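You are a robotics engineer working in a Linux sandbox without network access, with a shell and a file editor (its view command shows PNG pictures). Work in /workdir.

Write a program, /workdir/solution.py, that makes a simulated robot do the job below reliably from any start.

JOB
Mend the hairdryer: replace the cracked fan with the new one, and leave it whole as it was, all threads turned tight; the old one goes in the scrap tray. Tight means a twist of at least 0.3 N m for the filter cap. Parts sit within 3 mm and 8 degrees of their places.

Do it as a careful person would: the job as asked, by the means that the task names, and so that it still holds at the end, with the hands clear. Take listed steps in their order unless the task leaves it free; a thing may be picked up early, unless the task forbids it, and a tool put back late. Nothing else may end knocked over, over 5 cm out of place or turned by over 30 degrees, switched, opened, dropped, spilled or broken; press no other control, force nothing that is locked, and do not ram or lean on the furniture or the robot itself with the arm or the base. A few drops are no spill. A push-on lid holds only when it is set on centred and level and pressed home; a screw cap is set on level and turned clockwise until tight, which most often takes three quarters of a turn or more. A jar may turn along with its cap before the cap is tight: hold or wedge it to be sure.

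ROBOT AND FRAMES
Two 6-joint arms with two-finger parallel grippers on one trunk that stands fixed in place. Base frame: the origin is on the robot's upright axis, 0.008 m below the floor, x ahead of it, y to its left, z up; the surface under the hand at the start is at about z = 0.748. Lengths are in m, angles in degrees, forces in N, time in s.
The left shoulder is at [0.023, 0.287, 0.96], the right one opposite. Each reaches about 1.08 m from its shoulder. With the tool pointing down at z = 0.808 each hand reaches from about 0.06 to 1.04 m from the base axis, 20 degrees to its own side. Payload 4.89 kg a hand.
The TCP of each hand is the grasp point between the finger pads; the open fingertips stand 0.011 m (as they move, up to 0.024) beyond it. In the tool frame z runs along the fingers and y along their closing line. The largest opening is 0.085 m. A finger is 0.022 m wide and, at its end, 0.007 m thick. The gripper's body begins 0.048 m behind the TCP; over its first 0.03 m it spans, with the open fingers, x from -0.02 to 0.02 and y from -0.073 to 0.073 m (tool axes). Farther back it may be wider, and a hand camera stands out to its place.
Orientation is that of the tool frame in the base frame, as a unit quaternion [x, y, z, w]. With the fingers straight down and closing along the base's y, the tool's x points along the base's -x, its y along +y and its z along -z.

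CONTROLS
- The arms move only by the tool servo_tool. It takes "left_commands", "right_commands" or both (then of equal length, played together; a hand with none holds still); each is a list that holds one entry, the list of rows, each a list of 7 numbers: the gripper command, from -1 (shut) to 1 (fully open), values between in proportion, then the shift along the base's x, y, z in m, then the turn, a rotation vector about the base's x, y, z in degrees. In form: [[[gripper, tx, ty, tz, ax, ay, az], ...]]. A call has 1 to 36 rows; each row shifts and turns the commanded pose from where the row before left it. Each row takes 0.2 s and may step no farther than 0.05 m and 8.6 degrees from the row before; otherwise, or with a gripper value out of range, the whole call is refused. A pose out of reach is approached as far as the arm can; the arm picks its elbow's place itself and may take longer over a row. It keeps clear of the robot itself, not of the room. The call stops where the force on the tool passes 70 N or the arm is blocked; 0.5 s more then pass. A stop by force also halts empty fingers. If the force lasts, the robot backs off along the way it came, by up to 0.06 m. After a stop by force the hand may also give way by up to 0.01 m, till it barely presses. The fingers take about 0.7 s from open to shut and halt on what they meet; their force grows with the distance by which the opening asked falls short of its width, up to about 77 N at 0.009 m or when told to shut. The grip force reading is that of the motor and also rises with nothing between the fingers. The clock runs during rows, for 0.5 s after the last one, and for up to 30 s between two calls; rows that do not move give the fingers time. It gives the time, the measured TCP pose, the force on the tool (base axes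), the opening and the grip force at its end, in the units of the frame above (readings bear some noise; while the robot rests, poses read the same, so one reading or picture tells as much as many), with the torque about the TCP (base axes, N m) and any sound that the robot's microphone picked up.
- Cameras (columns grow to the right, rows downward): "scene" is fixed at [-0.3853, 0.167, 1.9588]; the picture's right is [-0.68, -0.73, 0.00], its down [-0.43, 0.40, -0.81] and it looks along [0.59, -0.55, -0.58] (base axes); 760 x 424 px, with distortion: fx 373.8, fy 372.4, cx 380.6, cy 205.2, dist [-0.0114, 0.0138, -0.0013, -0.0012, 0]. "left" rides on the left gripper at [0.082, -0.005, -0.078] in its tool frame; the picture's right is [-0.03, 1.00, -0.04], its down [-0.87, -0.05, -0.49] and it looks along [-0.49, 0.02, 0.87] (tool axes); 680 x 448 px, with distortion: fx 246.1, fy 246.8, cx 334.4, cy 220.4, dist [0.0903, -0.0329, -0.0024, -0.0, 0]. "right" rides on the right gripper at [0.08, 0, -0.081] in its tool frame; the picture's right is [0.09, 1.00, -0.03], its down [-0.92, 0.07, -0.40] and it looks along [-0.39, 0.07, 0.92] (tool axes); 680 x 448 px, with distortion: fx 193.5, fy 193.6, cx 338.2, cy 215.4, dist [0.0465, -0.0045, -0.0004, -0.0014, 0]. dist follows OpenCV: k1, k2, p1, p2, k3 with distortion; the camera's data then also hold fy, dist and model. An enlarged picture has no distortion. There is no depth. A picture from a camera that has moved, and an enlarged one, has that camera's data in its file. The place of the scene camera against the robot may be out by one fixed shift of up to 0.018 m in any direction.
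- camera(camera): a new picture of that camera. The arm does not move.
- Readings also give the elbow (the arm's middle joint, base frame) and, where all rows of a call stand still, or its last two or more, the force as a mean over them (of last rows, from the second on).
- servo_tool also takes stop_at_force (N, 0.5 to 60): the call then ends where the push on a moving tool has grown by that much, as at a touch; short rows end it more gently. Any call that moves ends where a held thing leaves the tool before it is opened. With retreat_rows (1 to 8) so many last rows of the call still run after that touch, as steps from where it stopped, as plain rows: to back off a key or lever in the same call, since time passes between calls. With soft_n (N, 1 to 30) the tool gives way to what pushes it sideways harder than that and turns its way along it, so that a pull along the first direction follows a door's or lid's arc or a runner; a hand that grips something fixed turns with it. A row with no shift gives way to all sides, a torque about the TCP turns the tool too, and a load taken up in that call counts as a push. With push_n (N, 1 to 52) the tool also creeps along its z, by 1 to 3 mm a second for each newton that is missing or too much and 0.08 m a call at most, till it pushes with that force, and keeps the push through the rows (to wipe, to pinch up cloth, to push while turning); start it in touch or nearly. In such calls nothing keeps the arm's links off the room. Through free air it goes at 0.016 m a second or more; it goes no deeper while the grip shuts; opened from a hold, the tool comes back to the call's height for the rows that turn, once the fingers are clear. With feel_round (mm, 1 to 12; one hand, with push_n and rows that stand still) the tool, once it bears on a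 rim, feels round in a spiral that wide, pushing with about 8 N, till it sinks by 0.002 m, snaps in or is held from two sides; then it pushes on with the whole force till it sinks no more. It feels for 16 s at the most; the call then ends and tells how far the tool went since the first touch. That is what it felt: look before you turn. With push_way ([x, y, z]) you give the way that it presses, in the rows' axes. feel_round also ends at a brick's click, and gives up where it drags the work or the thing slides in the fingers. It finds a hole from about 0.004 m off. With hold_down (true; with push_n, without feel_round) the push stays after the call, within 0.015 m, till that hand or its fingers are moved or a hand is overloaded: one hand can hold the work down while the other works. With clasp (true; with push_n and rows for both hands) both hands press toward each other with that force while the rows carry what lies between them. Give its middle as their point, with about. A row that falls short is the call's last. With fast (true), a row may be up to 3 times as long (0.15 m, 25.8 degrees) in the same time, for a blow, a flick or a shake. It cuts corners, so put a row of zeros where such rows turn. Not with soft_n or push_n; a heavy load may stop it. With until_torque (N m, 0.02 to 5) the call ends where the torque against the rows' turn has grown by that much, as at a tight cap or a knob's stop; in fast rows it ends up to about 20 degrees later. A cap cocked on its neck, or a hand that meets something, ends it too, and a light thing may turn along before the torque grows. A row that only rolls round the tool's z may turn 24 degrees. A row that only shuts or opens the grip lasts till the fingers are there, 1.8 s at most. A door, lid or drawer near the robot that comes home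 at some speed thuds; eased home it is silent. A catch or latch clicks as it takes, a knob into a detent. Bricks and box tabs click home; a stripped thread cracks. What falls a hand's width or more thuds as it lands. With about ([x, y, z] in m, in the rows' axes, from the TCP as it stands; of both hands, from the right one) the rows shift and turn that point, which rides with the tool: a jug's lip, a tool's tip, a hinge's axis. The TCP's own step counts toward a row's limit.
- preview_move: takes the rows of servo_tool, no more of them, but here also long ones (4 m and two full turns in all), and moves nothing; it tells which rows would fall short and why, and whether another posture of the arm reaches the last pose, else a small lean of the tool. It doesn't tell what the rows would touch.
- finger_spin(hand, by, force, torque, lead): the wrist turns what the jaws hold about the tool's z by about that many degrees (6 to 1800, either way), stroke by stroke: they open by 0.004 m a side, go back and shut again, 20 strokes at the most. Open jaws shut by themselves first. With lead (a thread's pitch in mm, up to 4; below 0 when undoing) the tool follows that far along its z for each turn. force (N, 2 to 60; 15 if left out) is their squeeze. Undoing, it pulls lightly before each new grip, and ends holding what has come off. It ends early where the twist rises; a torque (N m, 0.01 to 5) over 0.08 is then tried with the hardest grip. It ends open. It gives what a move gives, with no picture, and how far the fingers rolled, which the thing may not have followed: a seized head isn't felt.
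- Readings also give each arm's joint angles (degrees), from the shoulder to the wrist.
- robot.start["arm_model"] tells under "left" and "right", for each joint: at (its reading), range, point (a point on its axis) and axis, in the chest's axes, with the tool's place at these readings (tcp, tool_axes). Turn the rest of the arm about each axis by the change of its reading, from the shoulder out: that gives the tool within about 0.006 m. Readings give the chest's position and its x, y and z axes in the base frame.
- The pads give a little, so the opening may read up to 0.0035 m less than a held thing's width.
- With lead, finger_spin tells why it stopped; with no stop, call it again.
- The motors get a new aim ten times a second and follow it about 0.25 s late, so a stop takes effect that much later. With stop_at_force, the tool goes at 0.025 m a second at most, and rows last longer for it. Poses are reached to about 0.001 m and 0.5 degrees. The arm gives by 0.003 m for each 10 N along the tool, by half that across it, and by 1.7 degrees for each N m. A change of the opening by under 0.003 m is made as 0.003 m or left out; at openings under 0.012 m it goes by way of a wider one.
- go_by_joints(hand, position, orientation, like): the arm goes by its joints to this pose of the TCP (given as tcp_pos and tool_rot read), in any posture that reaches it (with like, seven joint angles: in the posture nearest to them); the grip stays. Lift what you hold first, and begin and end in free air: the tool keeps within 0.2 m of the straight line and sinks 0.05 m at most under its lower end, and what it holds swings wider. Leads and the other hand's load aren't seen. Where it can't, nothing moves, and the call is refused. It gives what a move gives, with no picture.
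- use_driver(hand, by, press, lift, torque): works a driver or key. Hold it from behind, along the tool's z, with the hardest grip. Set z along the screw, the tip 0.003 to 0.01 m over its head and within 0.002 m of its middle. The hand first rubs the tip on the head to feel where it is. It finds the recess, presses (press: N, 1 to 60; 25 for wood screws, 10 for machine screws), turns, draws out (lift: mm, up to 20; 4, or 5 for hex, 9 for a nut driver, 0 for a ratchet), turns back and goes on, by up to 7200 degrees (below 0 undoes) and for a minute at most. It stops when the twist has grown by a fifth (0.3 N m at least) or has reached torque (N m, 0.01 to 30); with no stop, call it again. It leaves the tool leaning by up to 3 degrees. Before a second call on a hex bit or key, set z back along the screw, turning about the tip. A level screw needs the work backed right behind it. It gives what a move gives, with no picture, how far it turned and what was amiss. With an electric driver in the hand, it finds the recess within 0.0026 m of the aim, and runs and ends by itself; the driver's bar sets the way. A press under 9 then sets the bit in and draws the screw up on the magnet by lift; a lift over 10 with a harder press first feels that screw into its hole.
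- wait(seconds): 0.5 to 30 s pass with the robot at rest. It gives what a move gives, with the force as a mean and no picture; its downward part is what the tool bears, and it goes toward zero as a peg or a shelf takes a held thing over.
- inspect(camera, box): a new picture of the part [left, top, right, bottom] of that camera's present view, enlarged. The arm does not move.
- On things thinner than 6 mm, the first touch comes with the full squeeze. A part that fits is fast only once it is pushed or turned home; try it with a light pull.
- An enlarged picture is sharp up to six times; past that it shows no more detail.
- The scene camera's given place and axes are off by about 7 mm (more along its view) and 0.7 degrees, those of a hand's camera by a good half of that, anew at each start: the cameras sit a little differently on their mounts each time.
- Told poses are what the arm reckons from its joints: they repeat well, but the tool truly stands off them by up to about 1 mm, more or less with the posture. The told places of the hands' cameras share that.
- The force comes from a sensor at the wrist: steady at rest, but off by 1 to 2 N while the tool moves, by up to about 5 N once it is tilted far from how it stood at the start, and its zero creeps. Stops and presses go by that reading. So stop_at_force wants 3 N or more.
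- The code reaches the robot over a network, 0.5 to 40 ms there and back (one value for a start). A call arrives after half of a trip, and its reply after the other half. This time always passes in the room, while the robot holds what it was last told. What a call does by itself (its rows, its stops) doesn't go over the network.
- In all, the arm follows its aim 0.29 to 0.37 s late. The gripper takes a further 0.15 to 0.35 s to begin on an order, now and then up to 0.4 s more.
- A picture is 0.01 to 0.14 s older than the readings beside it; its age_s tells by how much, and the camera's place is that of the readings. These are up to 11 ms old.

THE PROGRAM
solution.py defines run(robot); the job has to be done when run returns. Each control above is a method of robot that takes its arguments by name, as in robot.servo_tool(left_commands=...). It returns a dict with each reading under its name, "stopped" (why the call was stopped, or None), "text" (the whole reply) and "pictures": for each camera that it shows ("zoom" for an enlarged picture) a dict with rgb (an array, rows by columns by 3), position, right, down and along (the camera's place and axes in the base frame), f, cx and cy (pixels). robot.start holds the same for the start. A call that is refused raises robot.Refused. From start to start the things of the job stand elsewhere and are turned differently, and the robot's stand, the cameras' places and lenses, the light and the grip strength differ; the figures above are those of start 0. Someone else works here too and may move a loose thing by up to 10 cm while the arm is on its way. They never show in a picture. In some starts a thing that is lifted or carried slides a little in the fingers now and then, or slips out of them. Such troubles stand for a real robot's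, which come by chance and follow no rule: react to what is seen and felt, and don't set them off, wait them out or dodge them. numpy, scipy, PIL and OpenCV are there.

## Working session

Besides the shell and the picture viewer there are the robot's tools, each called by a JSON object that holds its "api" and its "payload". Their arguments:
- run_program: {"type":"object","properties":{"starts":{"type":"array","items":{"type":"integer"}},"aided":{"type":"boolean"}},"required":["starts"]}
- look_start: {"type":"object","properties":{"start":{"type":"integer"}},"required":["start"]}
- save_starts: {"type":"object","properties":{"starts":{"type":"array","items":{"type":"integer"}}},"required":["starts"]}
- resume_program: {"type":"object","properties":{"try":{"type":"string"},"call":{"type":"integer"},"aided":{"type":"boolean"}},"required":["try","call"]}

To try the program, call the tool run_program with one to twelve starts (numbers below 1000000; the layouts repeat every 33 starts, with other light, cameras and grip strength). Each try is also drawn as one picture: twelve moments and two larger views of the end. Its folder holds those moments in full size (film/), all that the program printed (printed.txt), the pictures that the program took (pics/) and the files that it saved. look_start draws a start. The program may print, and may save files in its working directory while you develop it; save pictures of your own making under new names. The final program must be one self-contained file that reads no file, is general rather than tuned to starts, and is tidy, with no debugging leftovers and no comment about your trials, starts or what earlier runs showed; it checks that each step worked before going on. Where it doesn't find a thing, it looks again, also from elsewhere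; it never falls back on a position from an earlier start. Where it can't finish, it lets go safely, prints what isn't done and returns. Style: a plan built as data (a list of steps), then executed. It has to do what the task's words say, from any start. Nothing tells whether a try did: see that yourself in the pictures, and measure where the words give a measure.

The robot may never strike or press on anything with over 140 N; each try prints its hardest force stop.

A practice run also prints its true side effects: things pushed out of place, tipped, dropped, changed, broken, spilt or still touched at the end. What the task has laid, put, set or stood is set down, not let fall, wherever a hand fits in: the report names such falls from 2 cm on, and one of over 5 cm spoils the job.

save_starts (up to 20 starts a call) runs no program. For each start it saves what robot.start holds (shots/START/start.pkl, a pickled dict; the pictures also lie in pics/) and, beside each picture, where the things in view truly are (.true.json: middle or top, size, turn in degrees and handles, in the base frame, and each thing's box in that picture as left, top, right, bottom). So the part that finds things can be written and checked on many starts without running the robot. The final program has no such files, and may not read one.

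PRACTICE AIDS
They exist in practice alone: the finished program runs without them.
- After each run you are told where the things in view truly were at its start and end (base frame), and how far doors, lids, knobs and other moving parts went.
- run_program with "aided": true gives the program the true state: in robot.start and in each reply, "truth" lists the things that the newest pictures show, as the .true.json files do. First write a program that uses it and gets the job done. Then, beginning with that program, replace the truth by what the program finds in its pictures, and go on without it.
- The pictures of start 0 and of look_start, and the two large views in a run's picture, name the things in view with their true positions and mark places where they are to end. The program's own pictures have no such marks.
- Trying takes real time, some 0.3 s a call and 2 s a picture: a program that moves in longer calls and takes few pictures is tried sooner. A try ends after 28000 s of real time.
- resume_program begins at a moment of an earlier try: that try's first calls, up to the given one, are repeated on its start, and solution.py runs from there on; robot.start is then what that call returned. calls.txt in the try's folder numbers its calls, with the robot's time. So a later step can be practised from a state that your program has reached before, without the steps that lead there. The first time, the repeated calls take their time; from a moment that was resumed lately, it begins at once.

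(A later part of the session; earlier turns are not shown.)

```bash
cd /workdir && wc -l src/*.py && cat build.sh && cat src/a_arm.py
```

```text
  260 src/a_arm.py
  404 src/b_sight.py
  247 src/c_bench.py
  151 src/d_plan.py
  639 src/e_job.py
 1701 total
#!/bin/sh
cd /workdir
if [ "$1" = final ]; then cat src/[a-z]_*.py > solution.py; else cat src/[a-z]_*.py tmp/dbg.py "$@" > solution.py; fi
python -c "import ast;ast.parse(open('/workdir/solution.py').read())" && wc -l solution.py
"""Replace the cracked fan of a hairdryer that stands, nozzle down, in a bench stand."""
import itertools
from collections import Counter
from contextlib import suppress
from dataclasses import dataclass, replace

import cv2
import numpy as np
from scipy import ndimage
from scipy.optimize import least_squares
from scipy.signal import fftconvolve
from scipy.spatial.distance import cdist
from scipy.spatial.transform import Rotation

UP = np.array([0.0, 0.0, 1.0])
FULL_OPENING = 0.085
TALLEST_THING = 0.26        # assumed for whatever the cameras cannot size up
SEEN_FROM_ABOVE = 0.18      # how far behind the dryer's axis the cameras can size things up
LONGEST_STRETCH = 0.812     # shoulder to wrist, with the elbow still a little bent
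WIDEST_ROLL = 165.0
LINK_RADII = (0.056, 0.062, 0.060, 0.066, 0.060, 0.054, 0.050, 0.050)       # from the wrist up the forearm
SHUT_TIP = np.array([0.0, 0.0, 0.024])          # tool frame: the middle of the shut fingertips
SHUT_CORNER = np.array([0.011, 0.0, 0.024])     # and their lower edge when the tool leans
CAMERA = np.array([0.081, 0.0, -0.080])
SURVEY_HEIGHT = 1.08
PITCHES = (0, 10, 20, 30)
QUARTER_TURN = (-50, 40)    # the widest pitches at which wrist and camera stay off the table
UPRIGHT = 8.0               # degrees by which a part may seem to lean and yet count as upright
AMPLE_ROOM = 0.022
LEAST_ROOM = -0.005         # the balls that stand for the arm are a little larger than it is
JAW_PLAY = 0.014            # by which the open jaws are wider than a part
SEAT_PLAY = 0.0018          # by which a seated part may seem to stand too high
TURN_STEP = 8.0
THREAD_PITCH = 0.003
MOST_CAP_TURN = 1800.0
TRIES = 5                   # for each step
CAP_TWIST = 0.6             # N m; the job asks for 0.3 at least


class Failed(Exception):
    """A step did not have the effect that it should have had."""


def unit(v):
    return v / np.linalg.norm(v, axis=-1, keepdims=True)


def heading(degrees):
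    """Level unit vector(s) at this angle from the base's x."""
    a = np.radians(degrees)
    return np.stack([np.cos(a), np.sin(a), np.zeros_like(a)], axis=-1)


def wrapped(degrees):
    return (degrees + 180.0) % 360.0 - 180.0


def at_height(point, z):
    return np.array([point[0], point[1], z])


def tilt_of(axis):
    return np.degrees(np.arccos(np.clip(axis[..., 2], -1.0, 1.0)))


def apart(a, b):
    """Distance as seen from above."""
    return np.linalg.norm(np.asarray(a)[..., :2] - np.asarray(b)[..., :2], axis=-1)


# --------------------------------------------------------------------------- arms

def tool_axes(yaw, pitch):
    """Tool frame(s) with a level closing line; the fingers lean by pitch toward the heading yaw."""
    yaw, pitch = np.broadcast_arrays(np.asarray(yaw, float), np.radians(pitch))
    ahead, c, s = heading(yaw), np.cos(pitch)[..., None], np.sin(pitch)[..., None]
    return np.stack([-c * ahead - s * UP, heading(yaw + 90.0), s * ahead - c * UP], axis=-1)


def tip_length(opening):
    """How far the fingertips stand beyond the TCP."""
    return float(np.interp(opening, [0.0, 0.02, 0.04, 0.055, 0.07, 0.085], [0.024, 0.024, 0.022, 0.0197, 0.016, 0.011]))


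def hand_balls(opening):
    """Balls (x, y, z, radius; tool frame) that cover fingers, gripper, camera and last wrist link."""
    half, tip = opening / 2, tip_length(opening)
    finger = [(half + 0.003, tip - 0.011, 0.010), (half + 0.008, tip - 0.030, 0.013),
              (half + 0.014, tip - 0.050, 0.018), (0.034 + 0.45 * half, -0.064, 0.021)]
    balls = [(0.0, side * y, z, r) for y, z, r in finger for side in (-1, 1)]
    balls += [(0.0, 0.0, -0.068, 0.024), (0.086, 0.0, -0.091, 0.031), (0.055, 0.0, -0.120, 0.026)]
    balls += [(0.0, 0.0, z, 0.042) for z in (-0.112, -0.15, -0.19, -0.23, -0.265)]
    return np.array(balls)


class Arm:
    """One arm: its readings, its kinematics and its plain moves."""

    def __init__(self, robot, name, readings):
        self.robot, self.name, self.readings = robot, name, readings
        self.side = 1.0 if name == "left" else -1.0
        self.shoulder = np.add(robot.start["chest position"], robot.start["arm_model"][name]["point"][0])
        self.rest = np.r_[self.shoulder + [0.40, 0.0, 0.19], 0.0, 0.0]
        self.asked_opening = FULL_OPENING
        self.camera_shift = np.zeros(3)
        self.camera_turn = np.zeros(3)
        self.first_view = View(robot.start["pictures"][name], self)
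        self.free_force, self.free_torque = self.force, self.read("torque")
        self.holds = None

    def read(self, what):
        return np.array(self.readings[f"{self.name}_{what}"], float)

    @property
    def position(self):
        return self.read("tcp_pos")

    @property
    def axes(self):
        return Rotation.from_quat(self.read("tool_rot")).as_matrix()

    @property
    def opening(self):
        return float(self.read("grip_width"))

    @property
    def force(self):
        return self.read("contact_force")

    @property
    def yaw(self):
        """The tool's heading, counted on past half a turn as the wrist joint counts it."""
        joints, closing = self.read("joint angles"), self.axes[:, 1]
        by_joints = self.side * (joints[-1] - joints[0])
        return by_joints + wrapped(np.degrees(np.arctan2(-closing[0], closing[1])) - by_joints)

    @property
    def pitch(self):
        return np.degrees(np.arctan2(-self.axes[2, 0], -self.axes[2, 2]))

    @property
    def twist(self):
        """How hard the held thing resists being turned clockwise."""
        return self.read("torque")[2] - self.free_torque[2]

    @property
    def balls(self):
        return self.posture(self.position, self.yaw, self.pitch, self.opening)[1][0]

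    def point(self, in_tool):
        return self.position + self.axes @ in_tool

    def bearing(self, points):
        """The heading from the shoulder to points."""
        return np.degrees(np.arctan2(points[..., 1] - self.shoulder[1], points[..., 0] - self.shoulder[0]))

    def raised(self, corner, z):
        """A pose (x, y, z, yaw, pitch) taken up toward z as far as the arm reaches."""
        corners = np.linspace(corner, np.r_[corner[:2], max(z, corner[2]), corner[3:]], 40)
        in_reach = self.posture(corners[:, :3], corner[3], corner[4], 0.0)[0]
        return corners[in_reach][-1] if in_reach.any() else corner

    def posture(self, position, yaw, pitch, opening):
        """For n poses: whether each is in reach, and the balls (n, m, 4) that cover hand, wrist and forearm."""
        position = np.atleast_2d(position)
        yaw, pitch, _ = np.broadcast_arrays(yaw, pitch, position[:, 0])
        axes = tool_axes(yaw, pitch)
        along = axes[:, :, 2]
        wrist3 = position - 0.242 * along
        out = wrist3 - self.shoulder
        pan = np.degrees(np.arctan2(out[:, 1], out[:, 0])
                         + self.side * np.arcsin(np.clip(0.134 / apart(wrist3, self.shoulder), 0, 1)))
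        across = heading(pan + 90.0)
        link = unit(np.cross(along, across))
        wrist2 = wrist3 - 0.1 * link
        wrist1 = wrist2 + self.side * 0.134 * across
        stretch = np.linalg.norm(wrist1 - self.shoulder, axis=1)
        line = unit(wrist1 - self.shoulder)
        foot = (stretch ** 2 + 0.425 ** 2 - 0.392 ** 2) / (2 * stretch)
        rise = np.sqrt(np.maximum(0.425 ** 2 - foot ** 2, 0.0))
        elbow = self.shoulder + foot[:, None] * line + rise[:, None] * np.cross(line, across)
        roll = np.degrees(np.arctan2(-np.sum(axes[:, :, 1] * link, 1), -np.sum(axes[:, :, 0] * link, 1)))
        roll = yaw - pan + wrapped(roll - (yaw - pan))
        in_reach = ((stretch < LONGEST_STRETCH) & (stretch > 0.25) & (np.abs(roll) < WIDEST_ROLL)
                    & (np.abs(np.sum(along * across, 1)) < 0.85))
        hand = hand_balls(opening)
        links = [(wrist2 + wrist3) / 2, wrist2, (wrist1 + wrist2) / 2, wrist1]
        links += [wrist1 + t * (elbow - wrist1) for t in (0.12, 0.24, 0.36, 0.48)]
        centres = np.concatenate([position[:, None] + np.einsum("nij,mj->nmi", axes, hand[:, :3]),
                                  np.stack(links, axis=1)], axis=1)
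        radii = np.broadcast_to(np.r_[hand[:, 3], LINK_RADII], centres.shape[:2])
        return in_reach, np.concatenate([centres, radii[..., None]], axis=2)

    def play(self, steps, **options):
        """Play rows of (shift, turn) with the present grip; the reply of the last call made."""
        grip = float(np.clip(2 * self.asked_opening / FULL_OPENING - 1, -1, 1))
        rows = [[grip, *map(float, step)] for step in steps]
        for first in range(0, len(rows), 36):
            reply = self.robot.servo_tool(**{f"{self.name}_commands": [rows[first:first + 36]]}, **options)
            self.readings.update(reply)
            if self.holds and (self.opening < self.holds.width - 0.004 or "left the tool" in str(reply["stopped"])):
                hold, self.holds = self.holds, None
                raise Failed(f"the {hold.part.name} slipped out of the fingers")
            if reply["stopped"]:
                break
        return reply

    def stay(self, rows=2, **options):
        return self.play(np.zeros((rows, 6)), **options)

    def grip(self, opening):
        """Set the opening; what the sensor reads before the empty fingers close serves as its zero."""
        if opening < self.asked_opening and self.holds is None:
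            self.stay(3)
            self.free_force, self.free_torque = self.force, self.read("torque")
        if opening != self.asked_opening:
            self.asked_opening = opening
            self.stay()

    def shift(self, by, step=0.03, **options):
        count = max(1, int(np.ceil(np.linalg.norm(by) / step)))
        return self.play([np.r_[np.asarray(by) / count, 0, 0, 0]] * count, **options)

    def follow(self, corners, step=0.03):
        """Go through poses (x, y, z, yaw, pitch) in straight lines; the wrist winds by way of the yaws in between."""
        path = [np.r_[self.position, self.yaw, self.pitch]]
        for corner in corners:
            way = corner - path[-1]
            count = np.ceil(max(np.linalg.norm(way[:3]) / step, np.linalg.norm(way[3:]) / 7.5))
            if np.linalg.norm(way[:3]) > 0.0003 or np.linalg.norm(way[3:]) > 0.5:
                path += list(np.linspace(path[-1], corner, int(count) + 1)[1:])
        if len(path) > 1:
            path = np.array(path)
            frames = Rotation.from_matrix([self.axes, *tool_axes(path[1:, 3], path[1:, 4])])
            turns = (frames[1:] * frames[:-1].inv()).as_rotvec(degrees=True)
            stopped = self.play(np.hstack([np.diff(path[:, :3], axis=0), turns]))["stopped"]
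            if stopped:
                raise Failed(stopped)

    def settle(self, position, yaw, pitch):
        """Take out what is left of the way to a pose."""
        for _ in range(3):
            self.follow([np.r_[position, yaw, pitch]], step=0.015)
        if np.linalg.norm(position - self.position) > 0.004:
            raise Failed(f"the {self.name} hand does not get to where it should")

    def touch_down(self, depth, force=4.0):
        """Go down by depth at most; whether the hand, or what it holds, met something."""
        return bool(self.shift(-depth * UP, step=0.0015, stop_at_force=force)["stopped"])

    def look(self, at=None, radius=None):
        """A picture from the hand's camera: the whole view, or a ball around a point, enlarged."""
        if at is None:
            return View(self.robot.camera(camera=self.name)["pictures"][self.name], self)
        first = self.first_view
        sight = first.sights(first.tcp + first.tool @ ((at - self.position) @ self.axes))
        u, v = first.pixels(sight + radius * np.vstack([np.eye(3), -np.eye(3)]))
        rows, columns = first.rgb.shape[:2]
        box = np.clip([u.min(), v.min(), u.max(), v.max()], [0, 0, 20, 20], [columns - 20, rows - 20, columns, rows])
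        return View(self.robot.inspect(camera=self.name, box=box.astype(int).tolist())["pictures"]["zoom"], self)
```

```bash
cd /workdir && cat src/b_sight.py
```

```text
# --------------------------------------------------------------------------- pictures

def brightness(rgb):
    return np.log(rgb.mean(axis=-1) + 8.0)


def warmth(rgb):
    """High on brown, near zero on grey, low on red and teal."""
    red, green, blue = np.moveaxis(np.log(rgb + 12.0), -1, 0)
    return green - blue - 0.5 * np.abs(red - green)


def orangeness(rgb):
    return 3.0 * (rgb[..., 0] - rgb[..., 2]) / (rgb.sum(axis=-1) + 30.0)


def redness(rgb):
    return np.log((rgb[..., 0] + 10.0) / (rgb[..., 1:].max(axis=-1) + 10.0))


def tealness(rgb):
    return np.log((rgb[..., 1:].min(axis=-1) + 10.0) / (rgb[..., 0] + 10.0))


def disc(radius):
    """Structuring element; the radius is in cells."""
    size = 2 * int(round(radius)) + 1
    return cv2.getStructuringElement(cv2.MORPH_ELLIPSE, (size, size))


class Grid:
    """Level raster: rows run along the base's x, columns along its y."""

    def __init__(self, middle, half_size, cell):
        self.cell = cell
        self.corner = np.asarray(middle)[:2] - half_size
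        self.shape = tuple(np.round(2 * np.broadcast_to(half_size, 2) / cell).astype(int) + 1)

    def points(self, z):
        index = np.moveaxis(np.indices(self.shape), 0, -1)
        return np.dstack([self.corner + index * self.cell, np.full(self.shape, z)])

    def place(self, index, z):
        return at_height(self.corner + np.asarray(index) * self.cell, z)

    def index(self, points):
        return (np.asarray(points)[..., :2] - self.corner) / self.cell


class View:
    """A picture from a hand's camera, placed with that camera's latest calibration."""

    def __init__(self, picture, arm):
        self.picture, self.arm = picture, arm
        self.tcp, self.tool, self.opening = arm.position, arm.axes, arm.opening
        self.rgb = np.asarray(picture["rgb"], np.float32)
        self.told_axes = np.column_stack([picture["right"], picture["down"], picture["along"]])

    @property
    def origin(self):
        return self.picture["position"] + self.tool @ self.arm.camera_shift

    @property
    def axes(self):
        return Rotation.from_rotvec(self.tool @ self.arm.camera_turn).as_matrix() @ self.told_axes

    def sights(self, points):
        """Lines of sight to points, in the camera's own frame."""
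        return (points - self.origin) @ self.axes

    def pixels(self, sights):
        lens = self.picture
        depth = np.maximum(sights[..., 2], 1e-4)
        x, y = sights[..., 0] / depth, sights[..., 1] / depth
        k1, k2, p1, p2, k3 = np.zeros(5) if lens.get("dist") is None else lens["dist"]
        r2 = np.minimum(x * x + y * y, (lens["cx"] ** 2 + lens["cy"] ** 2) / lens["f"] ** 2)
        radial = 1 + r2 * (k1 + r2 * (k2 + r2 * k3))
        u = x * radial + 2 * p1 * x * y + p2 * (r2 + 2 * x * x)
        v = y * radial + 2 * p2 * x * y + p1 * (r2 + 2 * y * y)
        return lens["f"] * u + lens["cx"], lens.get("fy", lens["f"]) * v + lens["cy"]

    def meet(self, sights, point, normal=UP):
        """Where lines of sight meet a plane."""
        rays = sights @ self.axes.T
        return self.origin + rays * ((point - self.origin) @ normal / (rays @ normal))[..., None]

    def sample(self, points):
        """The colours at a 2-D array of points, and which of the points lie inside the picture."""
        u, v = self.pixels(self.sights(points))
        inside = (u > 1) & (v > 1) & (u < self.rgb.shape[1] - 2) & (v < self.rgb.shape[0] - 2)
        u, v = (np.clip(a, -9, 9999).astype(np.float32) for a in (u, v))
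        return cv2.remap(self.rgb, u, v, cv2.INTER_LINEAR, borderMode=cv2.BORDER_REPLICATE), inside

    def past_fingers(self, points):
        """Which points the gripper cannot hide."""
        eye, rays = (self.origin - self.tcp) @ self.tool, (points - self.origin) @ self.tool
        cross = eye + rays * ((eye[0] - 0.014) / np.maximum(-rays[..., :1], 1e-6))
        return (cross[..., 2] > tip_length(self.opening) + 0.004) | (np.abs(cross[..., 1]) > 0.085)

    def top_view(self, grid, z):
        """The picture laid out on a level plane, and where that is valid."""
        points = grid.points(z)
        rgb, inside = self.sample(points)
        return rgb, inside & self.past_fingers(points)


# --------------------------------------------------------------------------- round parts

@dataclass(frozen=True)
class Edge:
    """A circle on a part, across which a shade changes."""
    radius: float
    height: float           # over the part's foot
    shade: object
    outward: int            # +1 where the shade rises outward, -1 where it falls
    half: int = 0           # +1: seen on the camera's side only, -1: on the far side only
    holes: float = 0.0      # radius of dark holes to be filled in beforehand

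    def shades(self, rgb, cell):
        shades = self.shade(rgb).astype(np.float32)
        return cv2.morphologyEx(shades, cv2.MORPH_CLOSE, disc(self.holes // cell)) if self.holes else shades


@dataclass(frozen=True)
class Part:
    """A round part at nominal size."""
    name: str
    radius: float
    height: float
    wall: float             # height of its outer wall
    seat: float             # depth of its foot under the closed cap's top
    edges: tuple            # by which it is found when it stands upright
    belied_by: tuple = ()   # edges that show only when it is upside down or incomplete
    either_way: bool = False
    tips_at: float = 0.0    # height of the fingertips over its foot when it is held
    squeeze: float = 0.0    # by which the opening asked is less than its width
    entry: float = 0.0      # height over its seat of what it goes over
    proud: float = 0.0      # by which it stands over its seat till it is pressed or screwed home

    def rest_height(self, tilt):
        """How high its middle is over what it rests on."""
        return self.height / 2 * np.abs(np.cos(np.radians(tilt))) + self.radius * np.abs(np.sin(np.radians(tilt)))


GRILLE = (Edge(0.0167, 0.0275, brightness, -1), Edge(0.0116, 0.0275, brightness, -1))
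FAN_INSIDE = (Edge(0.0172, 0.0152, brightness, 1, 1), Edge(0.0070, 0.0152, brightness, -1, 1))
CAP = Part("filter cap", radius=0.0274, height=0.054, wall=0.054, seat=0.054,
           edges=(Edge(0.0229, 0.054, brightness, -1, holes=0.0016),),
           tips_at=0.026, squeeze=0.012, entry=0.050, proud=0.006)
GUARD = Part("fan guard", radius=0.0230, height=0.039, wall=0.028, seat=0.043,
             edges=(Edge(0.0231, 0.0, orangeness, -1, 1), Edge(0.0211, 0.028, orangeness, 1, 1),
                    Edge(0.0045, 0.039, brightness, 1, -1)), belied_by=GRILLE,
             tips_at=0.010, squeeze=0.006, entry=0.023)
BARE_GUARD = replace(GUARD, name="bare fan guard", height=0.035,
                     edges=(Edge(0.0229, 0.028, orangeness, -1, -1), *GRILLE), belied_by=())
FILTER = Part("lint filter", radius=0.0211, height=0.0105, wall=0.0105, seat=0.015, either_way=True,
              edges=(Edge(0.0044, 0.0102, brightness, 1), Edge(0.0211, 0.0105, brightness, -1, 1)),
              tips_at=0.002, squeeze=0.002)
OLD_FAN = Part("cracked fan", radius=0.0192, height=0.019, wall=0.0152, seat=0.039, either_way=True,
               edges=(Edge(0.0193, 0.0152, warmth, -1, -1), Edge(0.0193, 0.0, warmth, -1, 1), *FAN_INSIDE),
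               tips_at=0.003, squeeze=0.012, entry=0.011)
NEW_FAN = Part("new fan", radius=0.0192, height=0.019, wall=0.0152, seat=0.039,
               edges=(Edge(0.0193, 0.0152, brightness, -1, -1), *FAN_INSIDE),
               belied_by=(Edge(0.0020, 0.0155, brightness, 1),),
               tips_at=0.003, squeeze=0.006, entry=0.011, proud=0.001)
MOTOR = Part("motor", radius=0.0210, height=0.010, wall=0.0, seat=0.0385, edges=(Edge(0.0084, 0.0, brightness, -1),))
USUAL_SCALE = 1.02
DRYER_HEIGHT = 0.178        # from the table to the closed cap's top
HANDLE_DEPTH = 0.063        # of the handle's top under the closed cap's top
TRAY_FLOOR, TRAY_RIM = 0.004, 0.028


def slopes(shades):
    """The direction in which the shade rises, as complex numbers of length near 1 on every clear edge."""
    down, right = np.gradient(cv2.GaussianBlur(shades, (0, 0), 0.9))
    return (down + 1j * right) / np.sqrt(down ** 2 + right ** 2 + 0.03 ** 2)


def ring_mean(field, radius, turns):
    """Round each cell, the mean of a complex field on a circle, unwound by so many turns (radius in cells)."""
    rows, columns = np.ogrid[-int(radius) - 3:int(radius) + 4, -int(radius) - 3:int(radius) + 4]
    offsets = -rows - 1j * columns
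    ring = np.exp(-0.5 * ((np.abs(offsets) - radius) / 0.6) ** 2)
    return fftconvolve(field, (ring / ring.sum() * np.exp(-1j * turns * np.angle(offsets))).astype(np.complex64), "same")


def part_match(views, grid, part, scale, foot_z):
    """For each cell, how well the pictures show the part standing upright there (about 1 at best)."""
    total, count = 0.0, 0.1 * len(views)
    for view, edge in itertools.product(views, part.edges):
        points = grid.points(foot_z + scale * edge.height)
        rgb, valid = view.sample(points)
        if len(views) > 1:
            valid &= view.past_fingers(points)
        field, radius = slopes(edge.shades(rgb, grid.cell)), scale * edge.radius / grid.cell
        match = ring_mean(field, radius, 1)
        if edge.half:
            side = edge.half * unit((view.origin - points)[..., :2] + 1e-9) @ [1.0, 1.0j]
            match = match + (ring_mean(field, radius, 0) / side + ring_mean(field, radius, 2) * side) / 2
        total, count = total + edge.outward * match.real * valid, count + valid
    return total / count


def peaks(score, count, spacing):
    """Indices of the highest local maxima, best first."""
    tops = np.argwhere((score == ndimage.maximum_filter(score, spacing)) & (score > 0.1))
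    return tops[np.argsort(-score[tuple(tops.T)])[:count]]


def likely_feet(view, part, scale, near, within, count=1):
    """The places around near where one picture best shows the part standing upright."""
    cell = max(0.0004, 1.2 * np.linalg.norm(near - view.origin) / view.picture["f"])
    grid = Grid(near, within + 1.3 * part.radius, cell)
    score = part_match([view], grid, part, scale, near[2]) * (apart(grid.points(0.0), near) <= within)
    return [grid.place(index, near[2]) for index in peaks(score, count, int(0.01 / cell))]


def trace_edge(view, edge, scale, foot, band, axis=UP):
    """Lines of sight to the edge within band of where it is expected, and how many were looked for."""
    cell, radius = 0.0001, scale * edge.radius
    first = unit(np.cross(axis, [0.0, 1.0, 0.0]))
    angles = np.arange(0.0, 2 * np.pi, cell / radius)
    outward = np.outer(np.cos(angles), first) + np.outer(np.sin(angles), np.cross(axis, first))
    offsets = np.arange(-band - 0.004, band + 0.004, cell)
    centre = foot + scale * edge.height * axis
    rgb, inside = view.sample(centre + outward[:, None] * (radius + offsets)[None, :, None])
    blur = max(2.0, 0.8 * np.linalg.norm(centre - view.origin) / view.picture["f"] / cell)
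    rise = edge.outward * blur * ndimage.gaussian_filter(edge.shades(rgb, cell), (3.0, blur), order=(0, 1))
    spokes = np.linspace(0, len(angles), 120, endpoint=False).astype(int)
    spokes = spokes[edge.half * outward[spokes] @ (view.origin - centre) >= max(edge.half, 0) * radius]
    rise = np.where(inside & (np.abs(offsets) <= band), rise, 0.0)[spokes]
    found = offsets[rise.argmax(axis=1)]
    clear = (rise.max(axis=1) > 0.025) & (np.abs(found) < band - cell)
    points = centre + outward[spokes] * (radius + found)[:, None]
    return view.sights(points[clear]), len(spokes)


def edge_misses(view, sights, edge, scale, foot, axis=UP):
    """How far traced points lie off the edge of a part with this foot and axis."""
    centre = foot + scale * edge.height * axis
    return np.linalg.norm(view.meet(sights, centre, axis) - centre, axis=-1) - scale * edge.radius


@dataclass
class Sighting:
    foot: np.ndarray
    axis: np.ndarray
    match: float            # share of the part's edges that the picture shows


def fit_part(view, part, scale, foot, free_height=False, hinge=None, axis=UP):
    """Fit the part's edges to one picture: its place on the level, and if asked its height and its tilt about hinge."""
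    free = np.array([True, True, free_height, hinge is not None])
    hinge = np.zeros(3) if hinge is None else hinge

    def posed(values):
        change = np.zeros(4)
        change[free] = values
        return foot + change[:3], Rotation.from_rotvec(hinge * change[3] / part.radius).apply(axis)

    def misses(values):
        return np.concatenate([edge_misses(view, sights, edge, scale, *posed(values))
                               for edge, (sights, _) in zip(part.edges, traces)])

    values = np.zeros(free.sum())
    for band in (0.0025, 0.0014, 0.0008):
        place, direction = posed(values)
        traces = [trace_edge(view, edge, scale, place, band, direction) for edge in part.edges]
        if sum(len(sights) for sights, _ in traces) < 20:
            return Sighting(foot, axis, 0.0)
        values = least_squares(misses, values, loss="cauchy", f_scale=band / 6, bounds=(-0.02, 0.02),
                               x_scale=0.001, gtol=None).x
    match = np.sum(np.abs(misses(values)) < 0.0004) / sum(count for _, count in traces)
    return Sighting(*posed(values), match)


def recognise(view, part, scale, foot, axis=UP):
    """Like fit_part, but with no match where the picture shows what the part should not."""
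    fit = fit_part(view, part, scale, foot, axis=axis)
    belied = fit_part(view, replace(part, edges=part.belied_by), scale, fit.foot, axis=axis).match > 0.55
    return replace(fit, match=0.0) if belied else fit


def outlines(eye, middles, axes, radius, length):
    """For n cylinders, a path round what is seen of each: its nearer end, one side, its farther end, the other side."""
    along = np.sum((eye - middles) * axes, axis=1, keepdims=True)
    toward = eye - middles - along * axes
    limb = np.arccos(np.minimum(radius / np.linalg.norm(toward, axis=1, keepdims=True), 1.0))
    steps, turning_points = np.arange(49), [0, 28, 32, 44, 48]
    angles = np.interp(steps, [0, 28], [-2 * np.pi, 0.0]) + limb * np.interp(steps, turning_points, [1, 1, 1, -1, -1])
    heights = np.sign(along) * length / 2 * np.interp(steps, turning_points, [1, 1, -1, -1, 1])
    frames = np.stack([unit(toward), np.cross(axes, unit(toward)), axes], axis=1)
    return middles[:, None] + np.dstack([radius * np.cos(angles), radius * np.sin(angles), heights]) @ frames


def fit_outline(views, part, scale, ground):
    """Fit the part's wall, in any position on or a little over a spot, to several pictures: middle, axis and match."""
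    grid, radius, length = Grid(ground, 0.1, 0.0006), scale * part.radius, scale * part.wall
    fields = []
    for view in views:
        rgb, inside = view.sample(grid.points(ground[2]))
        field = np.mean([slopes(np.log(colour + 8.0)) ** 2 for colour in np.moveaxis(rgb, -1, 0)], axis=0)
        fields.append(ndimage.gaussian_filter(field * inside, 1.0))

    def matches(poses):
        total = 0.0
        for view, field in zip(views, fields):
            points = outlines(view.origin, poses[:, :3], unit(poses[:, 3:]), radius, length)
            path = grid.index(view.meet(view.sights(points), ground))
            cells = np.clip(np.round((path[:, 1:] + path[:, :-1]) / 2), 0, grid.shape[0] - 1).astype(int)
            normals = np.diff(path, axis=1) @ [1.0j, -1.0] + 1e-9
            agreed = (field[cells[..., 0], cells[..., 1]] * normals.conj() / normals).real
            total += np.average(agreed, axis=1, weights=np.abs(normals)) / len(views)
        return total

    axes = np.array([np.sin(np.radians(tilt)) * heading(angle) + np.cos(np.radians(tilt)) * UP
                     for tilt, step in ((0, 360), (15, 45), (40, 24), (65, 18), (90, 14.4))
                     for angle in np.arange(0.0, 360.0, step)])
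    places = Grid(ground, 0.03, 0.002).points(ground[2]).reshape(-1, 3)
    batches = [np.hstack([places + (lift + scale * part.rest_height(tilt_of(axis))) * UP, 0 * places + radius * axis])
               for axis in axes for lift in (-0.001, 0.004, 0.01)]
    chance = np.random.default_rng(0)
    for spread in np.geomspace(0.002, 0.0002, 10):
        poses, match = np.vstack(batches), np.concatenate([matches(batch) for batch in batches])
        best = poses[np.argsort(-match)[:200]]
        batches = [best] + [best + chance.normal(0.0, spread, best.shape) for _ in range(20)]
    return best[0, :3], unit(best[0, 3:]), match.max()


def fit_fallen(views, part, scale, ground, likely_axis):
    """The part on a spot, whichever way up it is."""
    middle, axis, match = fit_outline(views, part, scale, ground)

    def evidence(fit):
        facing = [view for view in views if unit(view.origin - fit.foot - part.wall * fit.axis) @ fit.axis > 0.2]
        top_shown = max((recognise(view, part, scale, fit.foot, fit.axis).match for view in facing), default=0.35)
        return top_shown + fit.axis @ (UP if part.either_way else 0.25 * likely_axis)

    return max((Sighting(middle - scale * part.wall / 2 * way, way, match) for way in (axis, -axis)), key=evidence)


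def changes(before, after, grid, z):
    """For each cell, the share of pictures, taken twice from the same poses, in which it has changed."""
    changed, seen = 0.0, 1.0
    for old, new in zip(before, after):
        (old_rgb, valid), (new_rgb, _) = old.top_view(grid, z), new.top_view(grid, z)
        ratio = cv2.GaussianBlur(np.log((new_rgb + 12.0) / (old_rgb + 12.0)), (0, 0), 1.0)
        if valid.any():
            change = np.abs(ratio - np.median(ratio[valid], axis=0)).max(axis=-1)
            changed, seen = changed + np.clip(change / 0.4 - 0.125, 0.0, 1.0) * valid, seen + valid
    return changed / seen


def handle_heading(views, top, scale):
    """The way the teal handle points from the dryer's axis, and how teal that strip is (0 to 1)."""
    angles = np.arange(-180.0, 180.0, 0.5)
    along, across = (a.ravel() for a in np.meshgrid(np.linspace(0.04, 0.118, 20), np.linspace(-0.016, 0.016, 13)))
    strips = top + scale * (heading(angles)[:, None] * along[:, None] + heading(angles + 90)[:, None] * across[:, None]
                            - (HANDLE_DEPTH + 0.015) * UP)
    teal, seen = 0.0, len(along)
    for view in views:
        rgb, inside = view.sample(strips)
        valid = inside & view.past_fingers(strips)
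        teal, seen = teal + np.sum((tealness(rgb) > 0.3) & valid, axis=1), seen + valid.sum(axis=1)
    share = ndimage.gaussian_filter1d(teal / seen, 3, mode="wrap")
    return angles[share.argmax()], share.max()


def find_dryer(views, middle):
    """The middle of the cap's top: a light disc in a dark rim with a teal handle below it. None if not seen."""
    grid = Grid(middle, np.array([0.24, 0.36]), 0.002)
    heights = np.arange(0.885, 0.965, 0.006)
    score = np.stack([part_match(views, grid, CAP, USUAL_SCALE, z - USUAL_SCALE * CAP.height) for z in heights], axis=-1)
    tops = [(grid.place(index[:2], heights[index[2]]), score[tuple(index)]) for index in peaks(score, 8, 15)]
    rated = [(ring * handle_heading(views, top, USUAL_SCALE)[1], top) for top, ring in tops]
    rating, top = max(rated, key=lambda pair: pair[0], default=(0.0, None))
    return top if rating > 0.12 else None


def calibrate_camera(arm, views, top, scale, cap_known):
    """Set the camera's true place on its hand from pictures of the cap. Gives the middle of the cap's top."""
    edge, traced = CAP.edges[0], []
    for view in views:
        fits = [fit_part(view, CAP, scale, foot, free_height=True)
                for lift in (-0.006, 0.0, 0.006)
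                for foot in likely_feet(view, CAP, scale, top + (lift - scale * CAP.height) * UP, 0.014)]
        best = max(fits, key=lambda fit: fit.match, default=None)
        if best and best.match > 0.6:
            traced.append((view, trace_edge(view, edge, scale, best.foot, 0.0008)[0]))
    if len(traced) < len(views) - 1:
        raise Failed(f"the {arm.name} camera does not see the filter cap clearly")

    def applied(values):
        arm.camera_shift, arm.camera_turn = values[:3] * 0.003, values[3:6] * 0.005
        return top if cap_known else top + 0.02 * np.r_[values[6:], 0.0]

    def misses(values):
        foot = applied(values) - scale * CAP.height * UP
        return np.concatenate([edge_misses(view, sights, edge, scale, foot) / 0.0002 for view, sights in traced]
                              + [np.tile(0.3 * values, 60)])

    return applied(least_squares(misses, np.zeros(8), loss="soft_l1").x)
```

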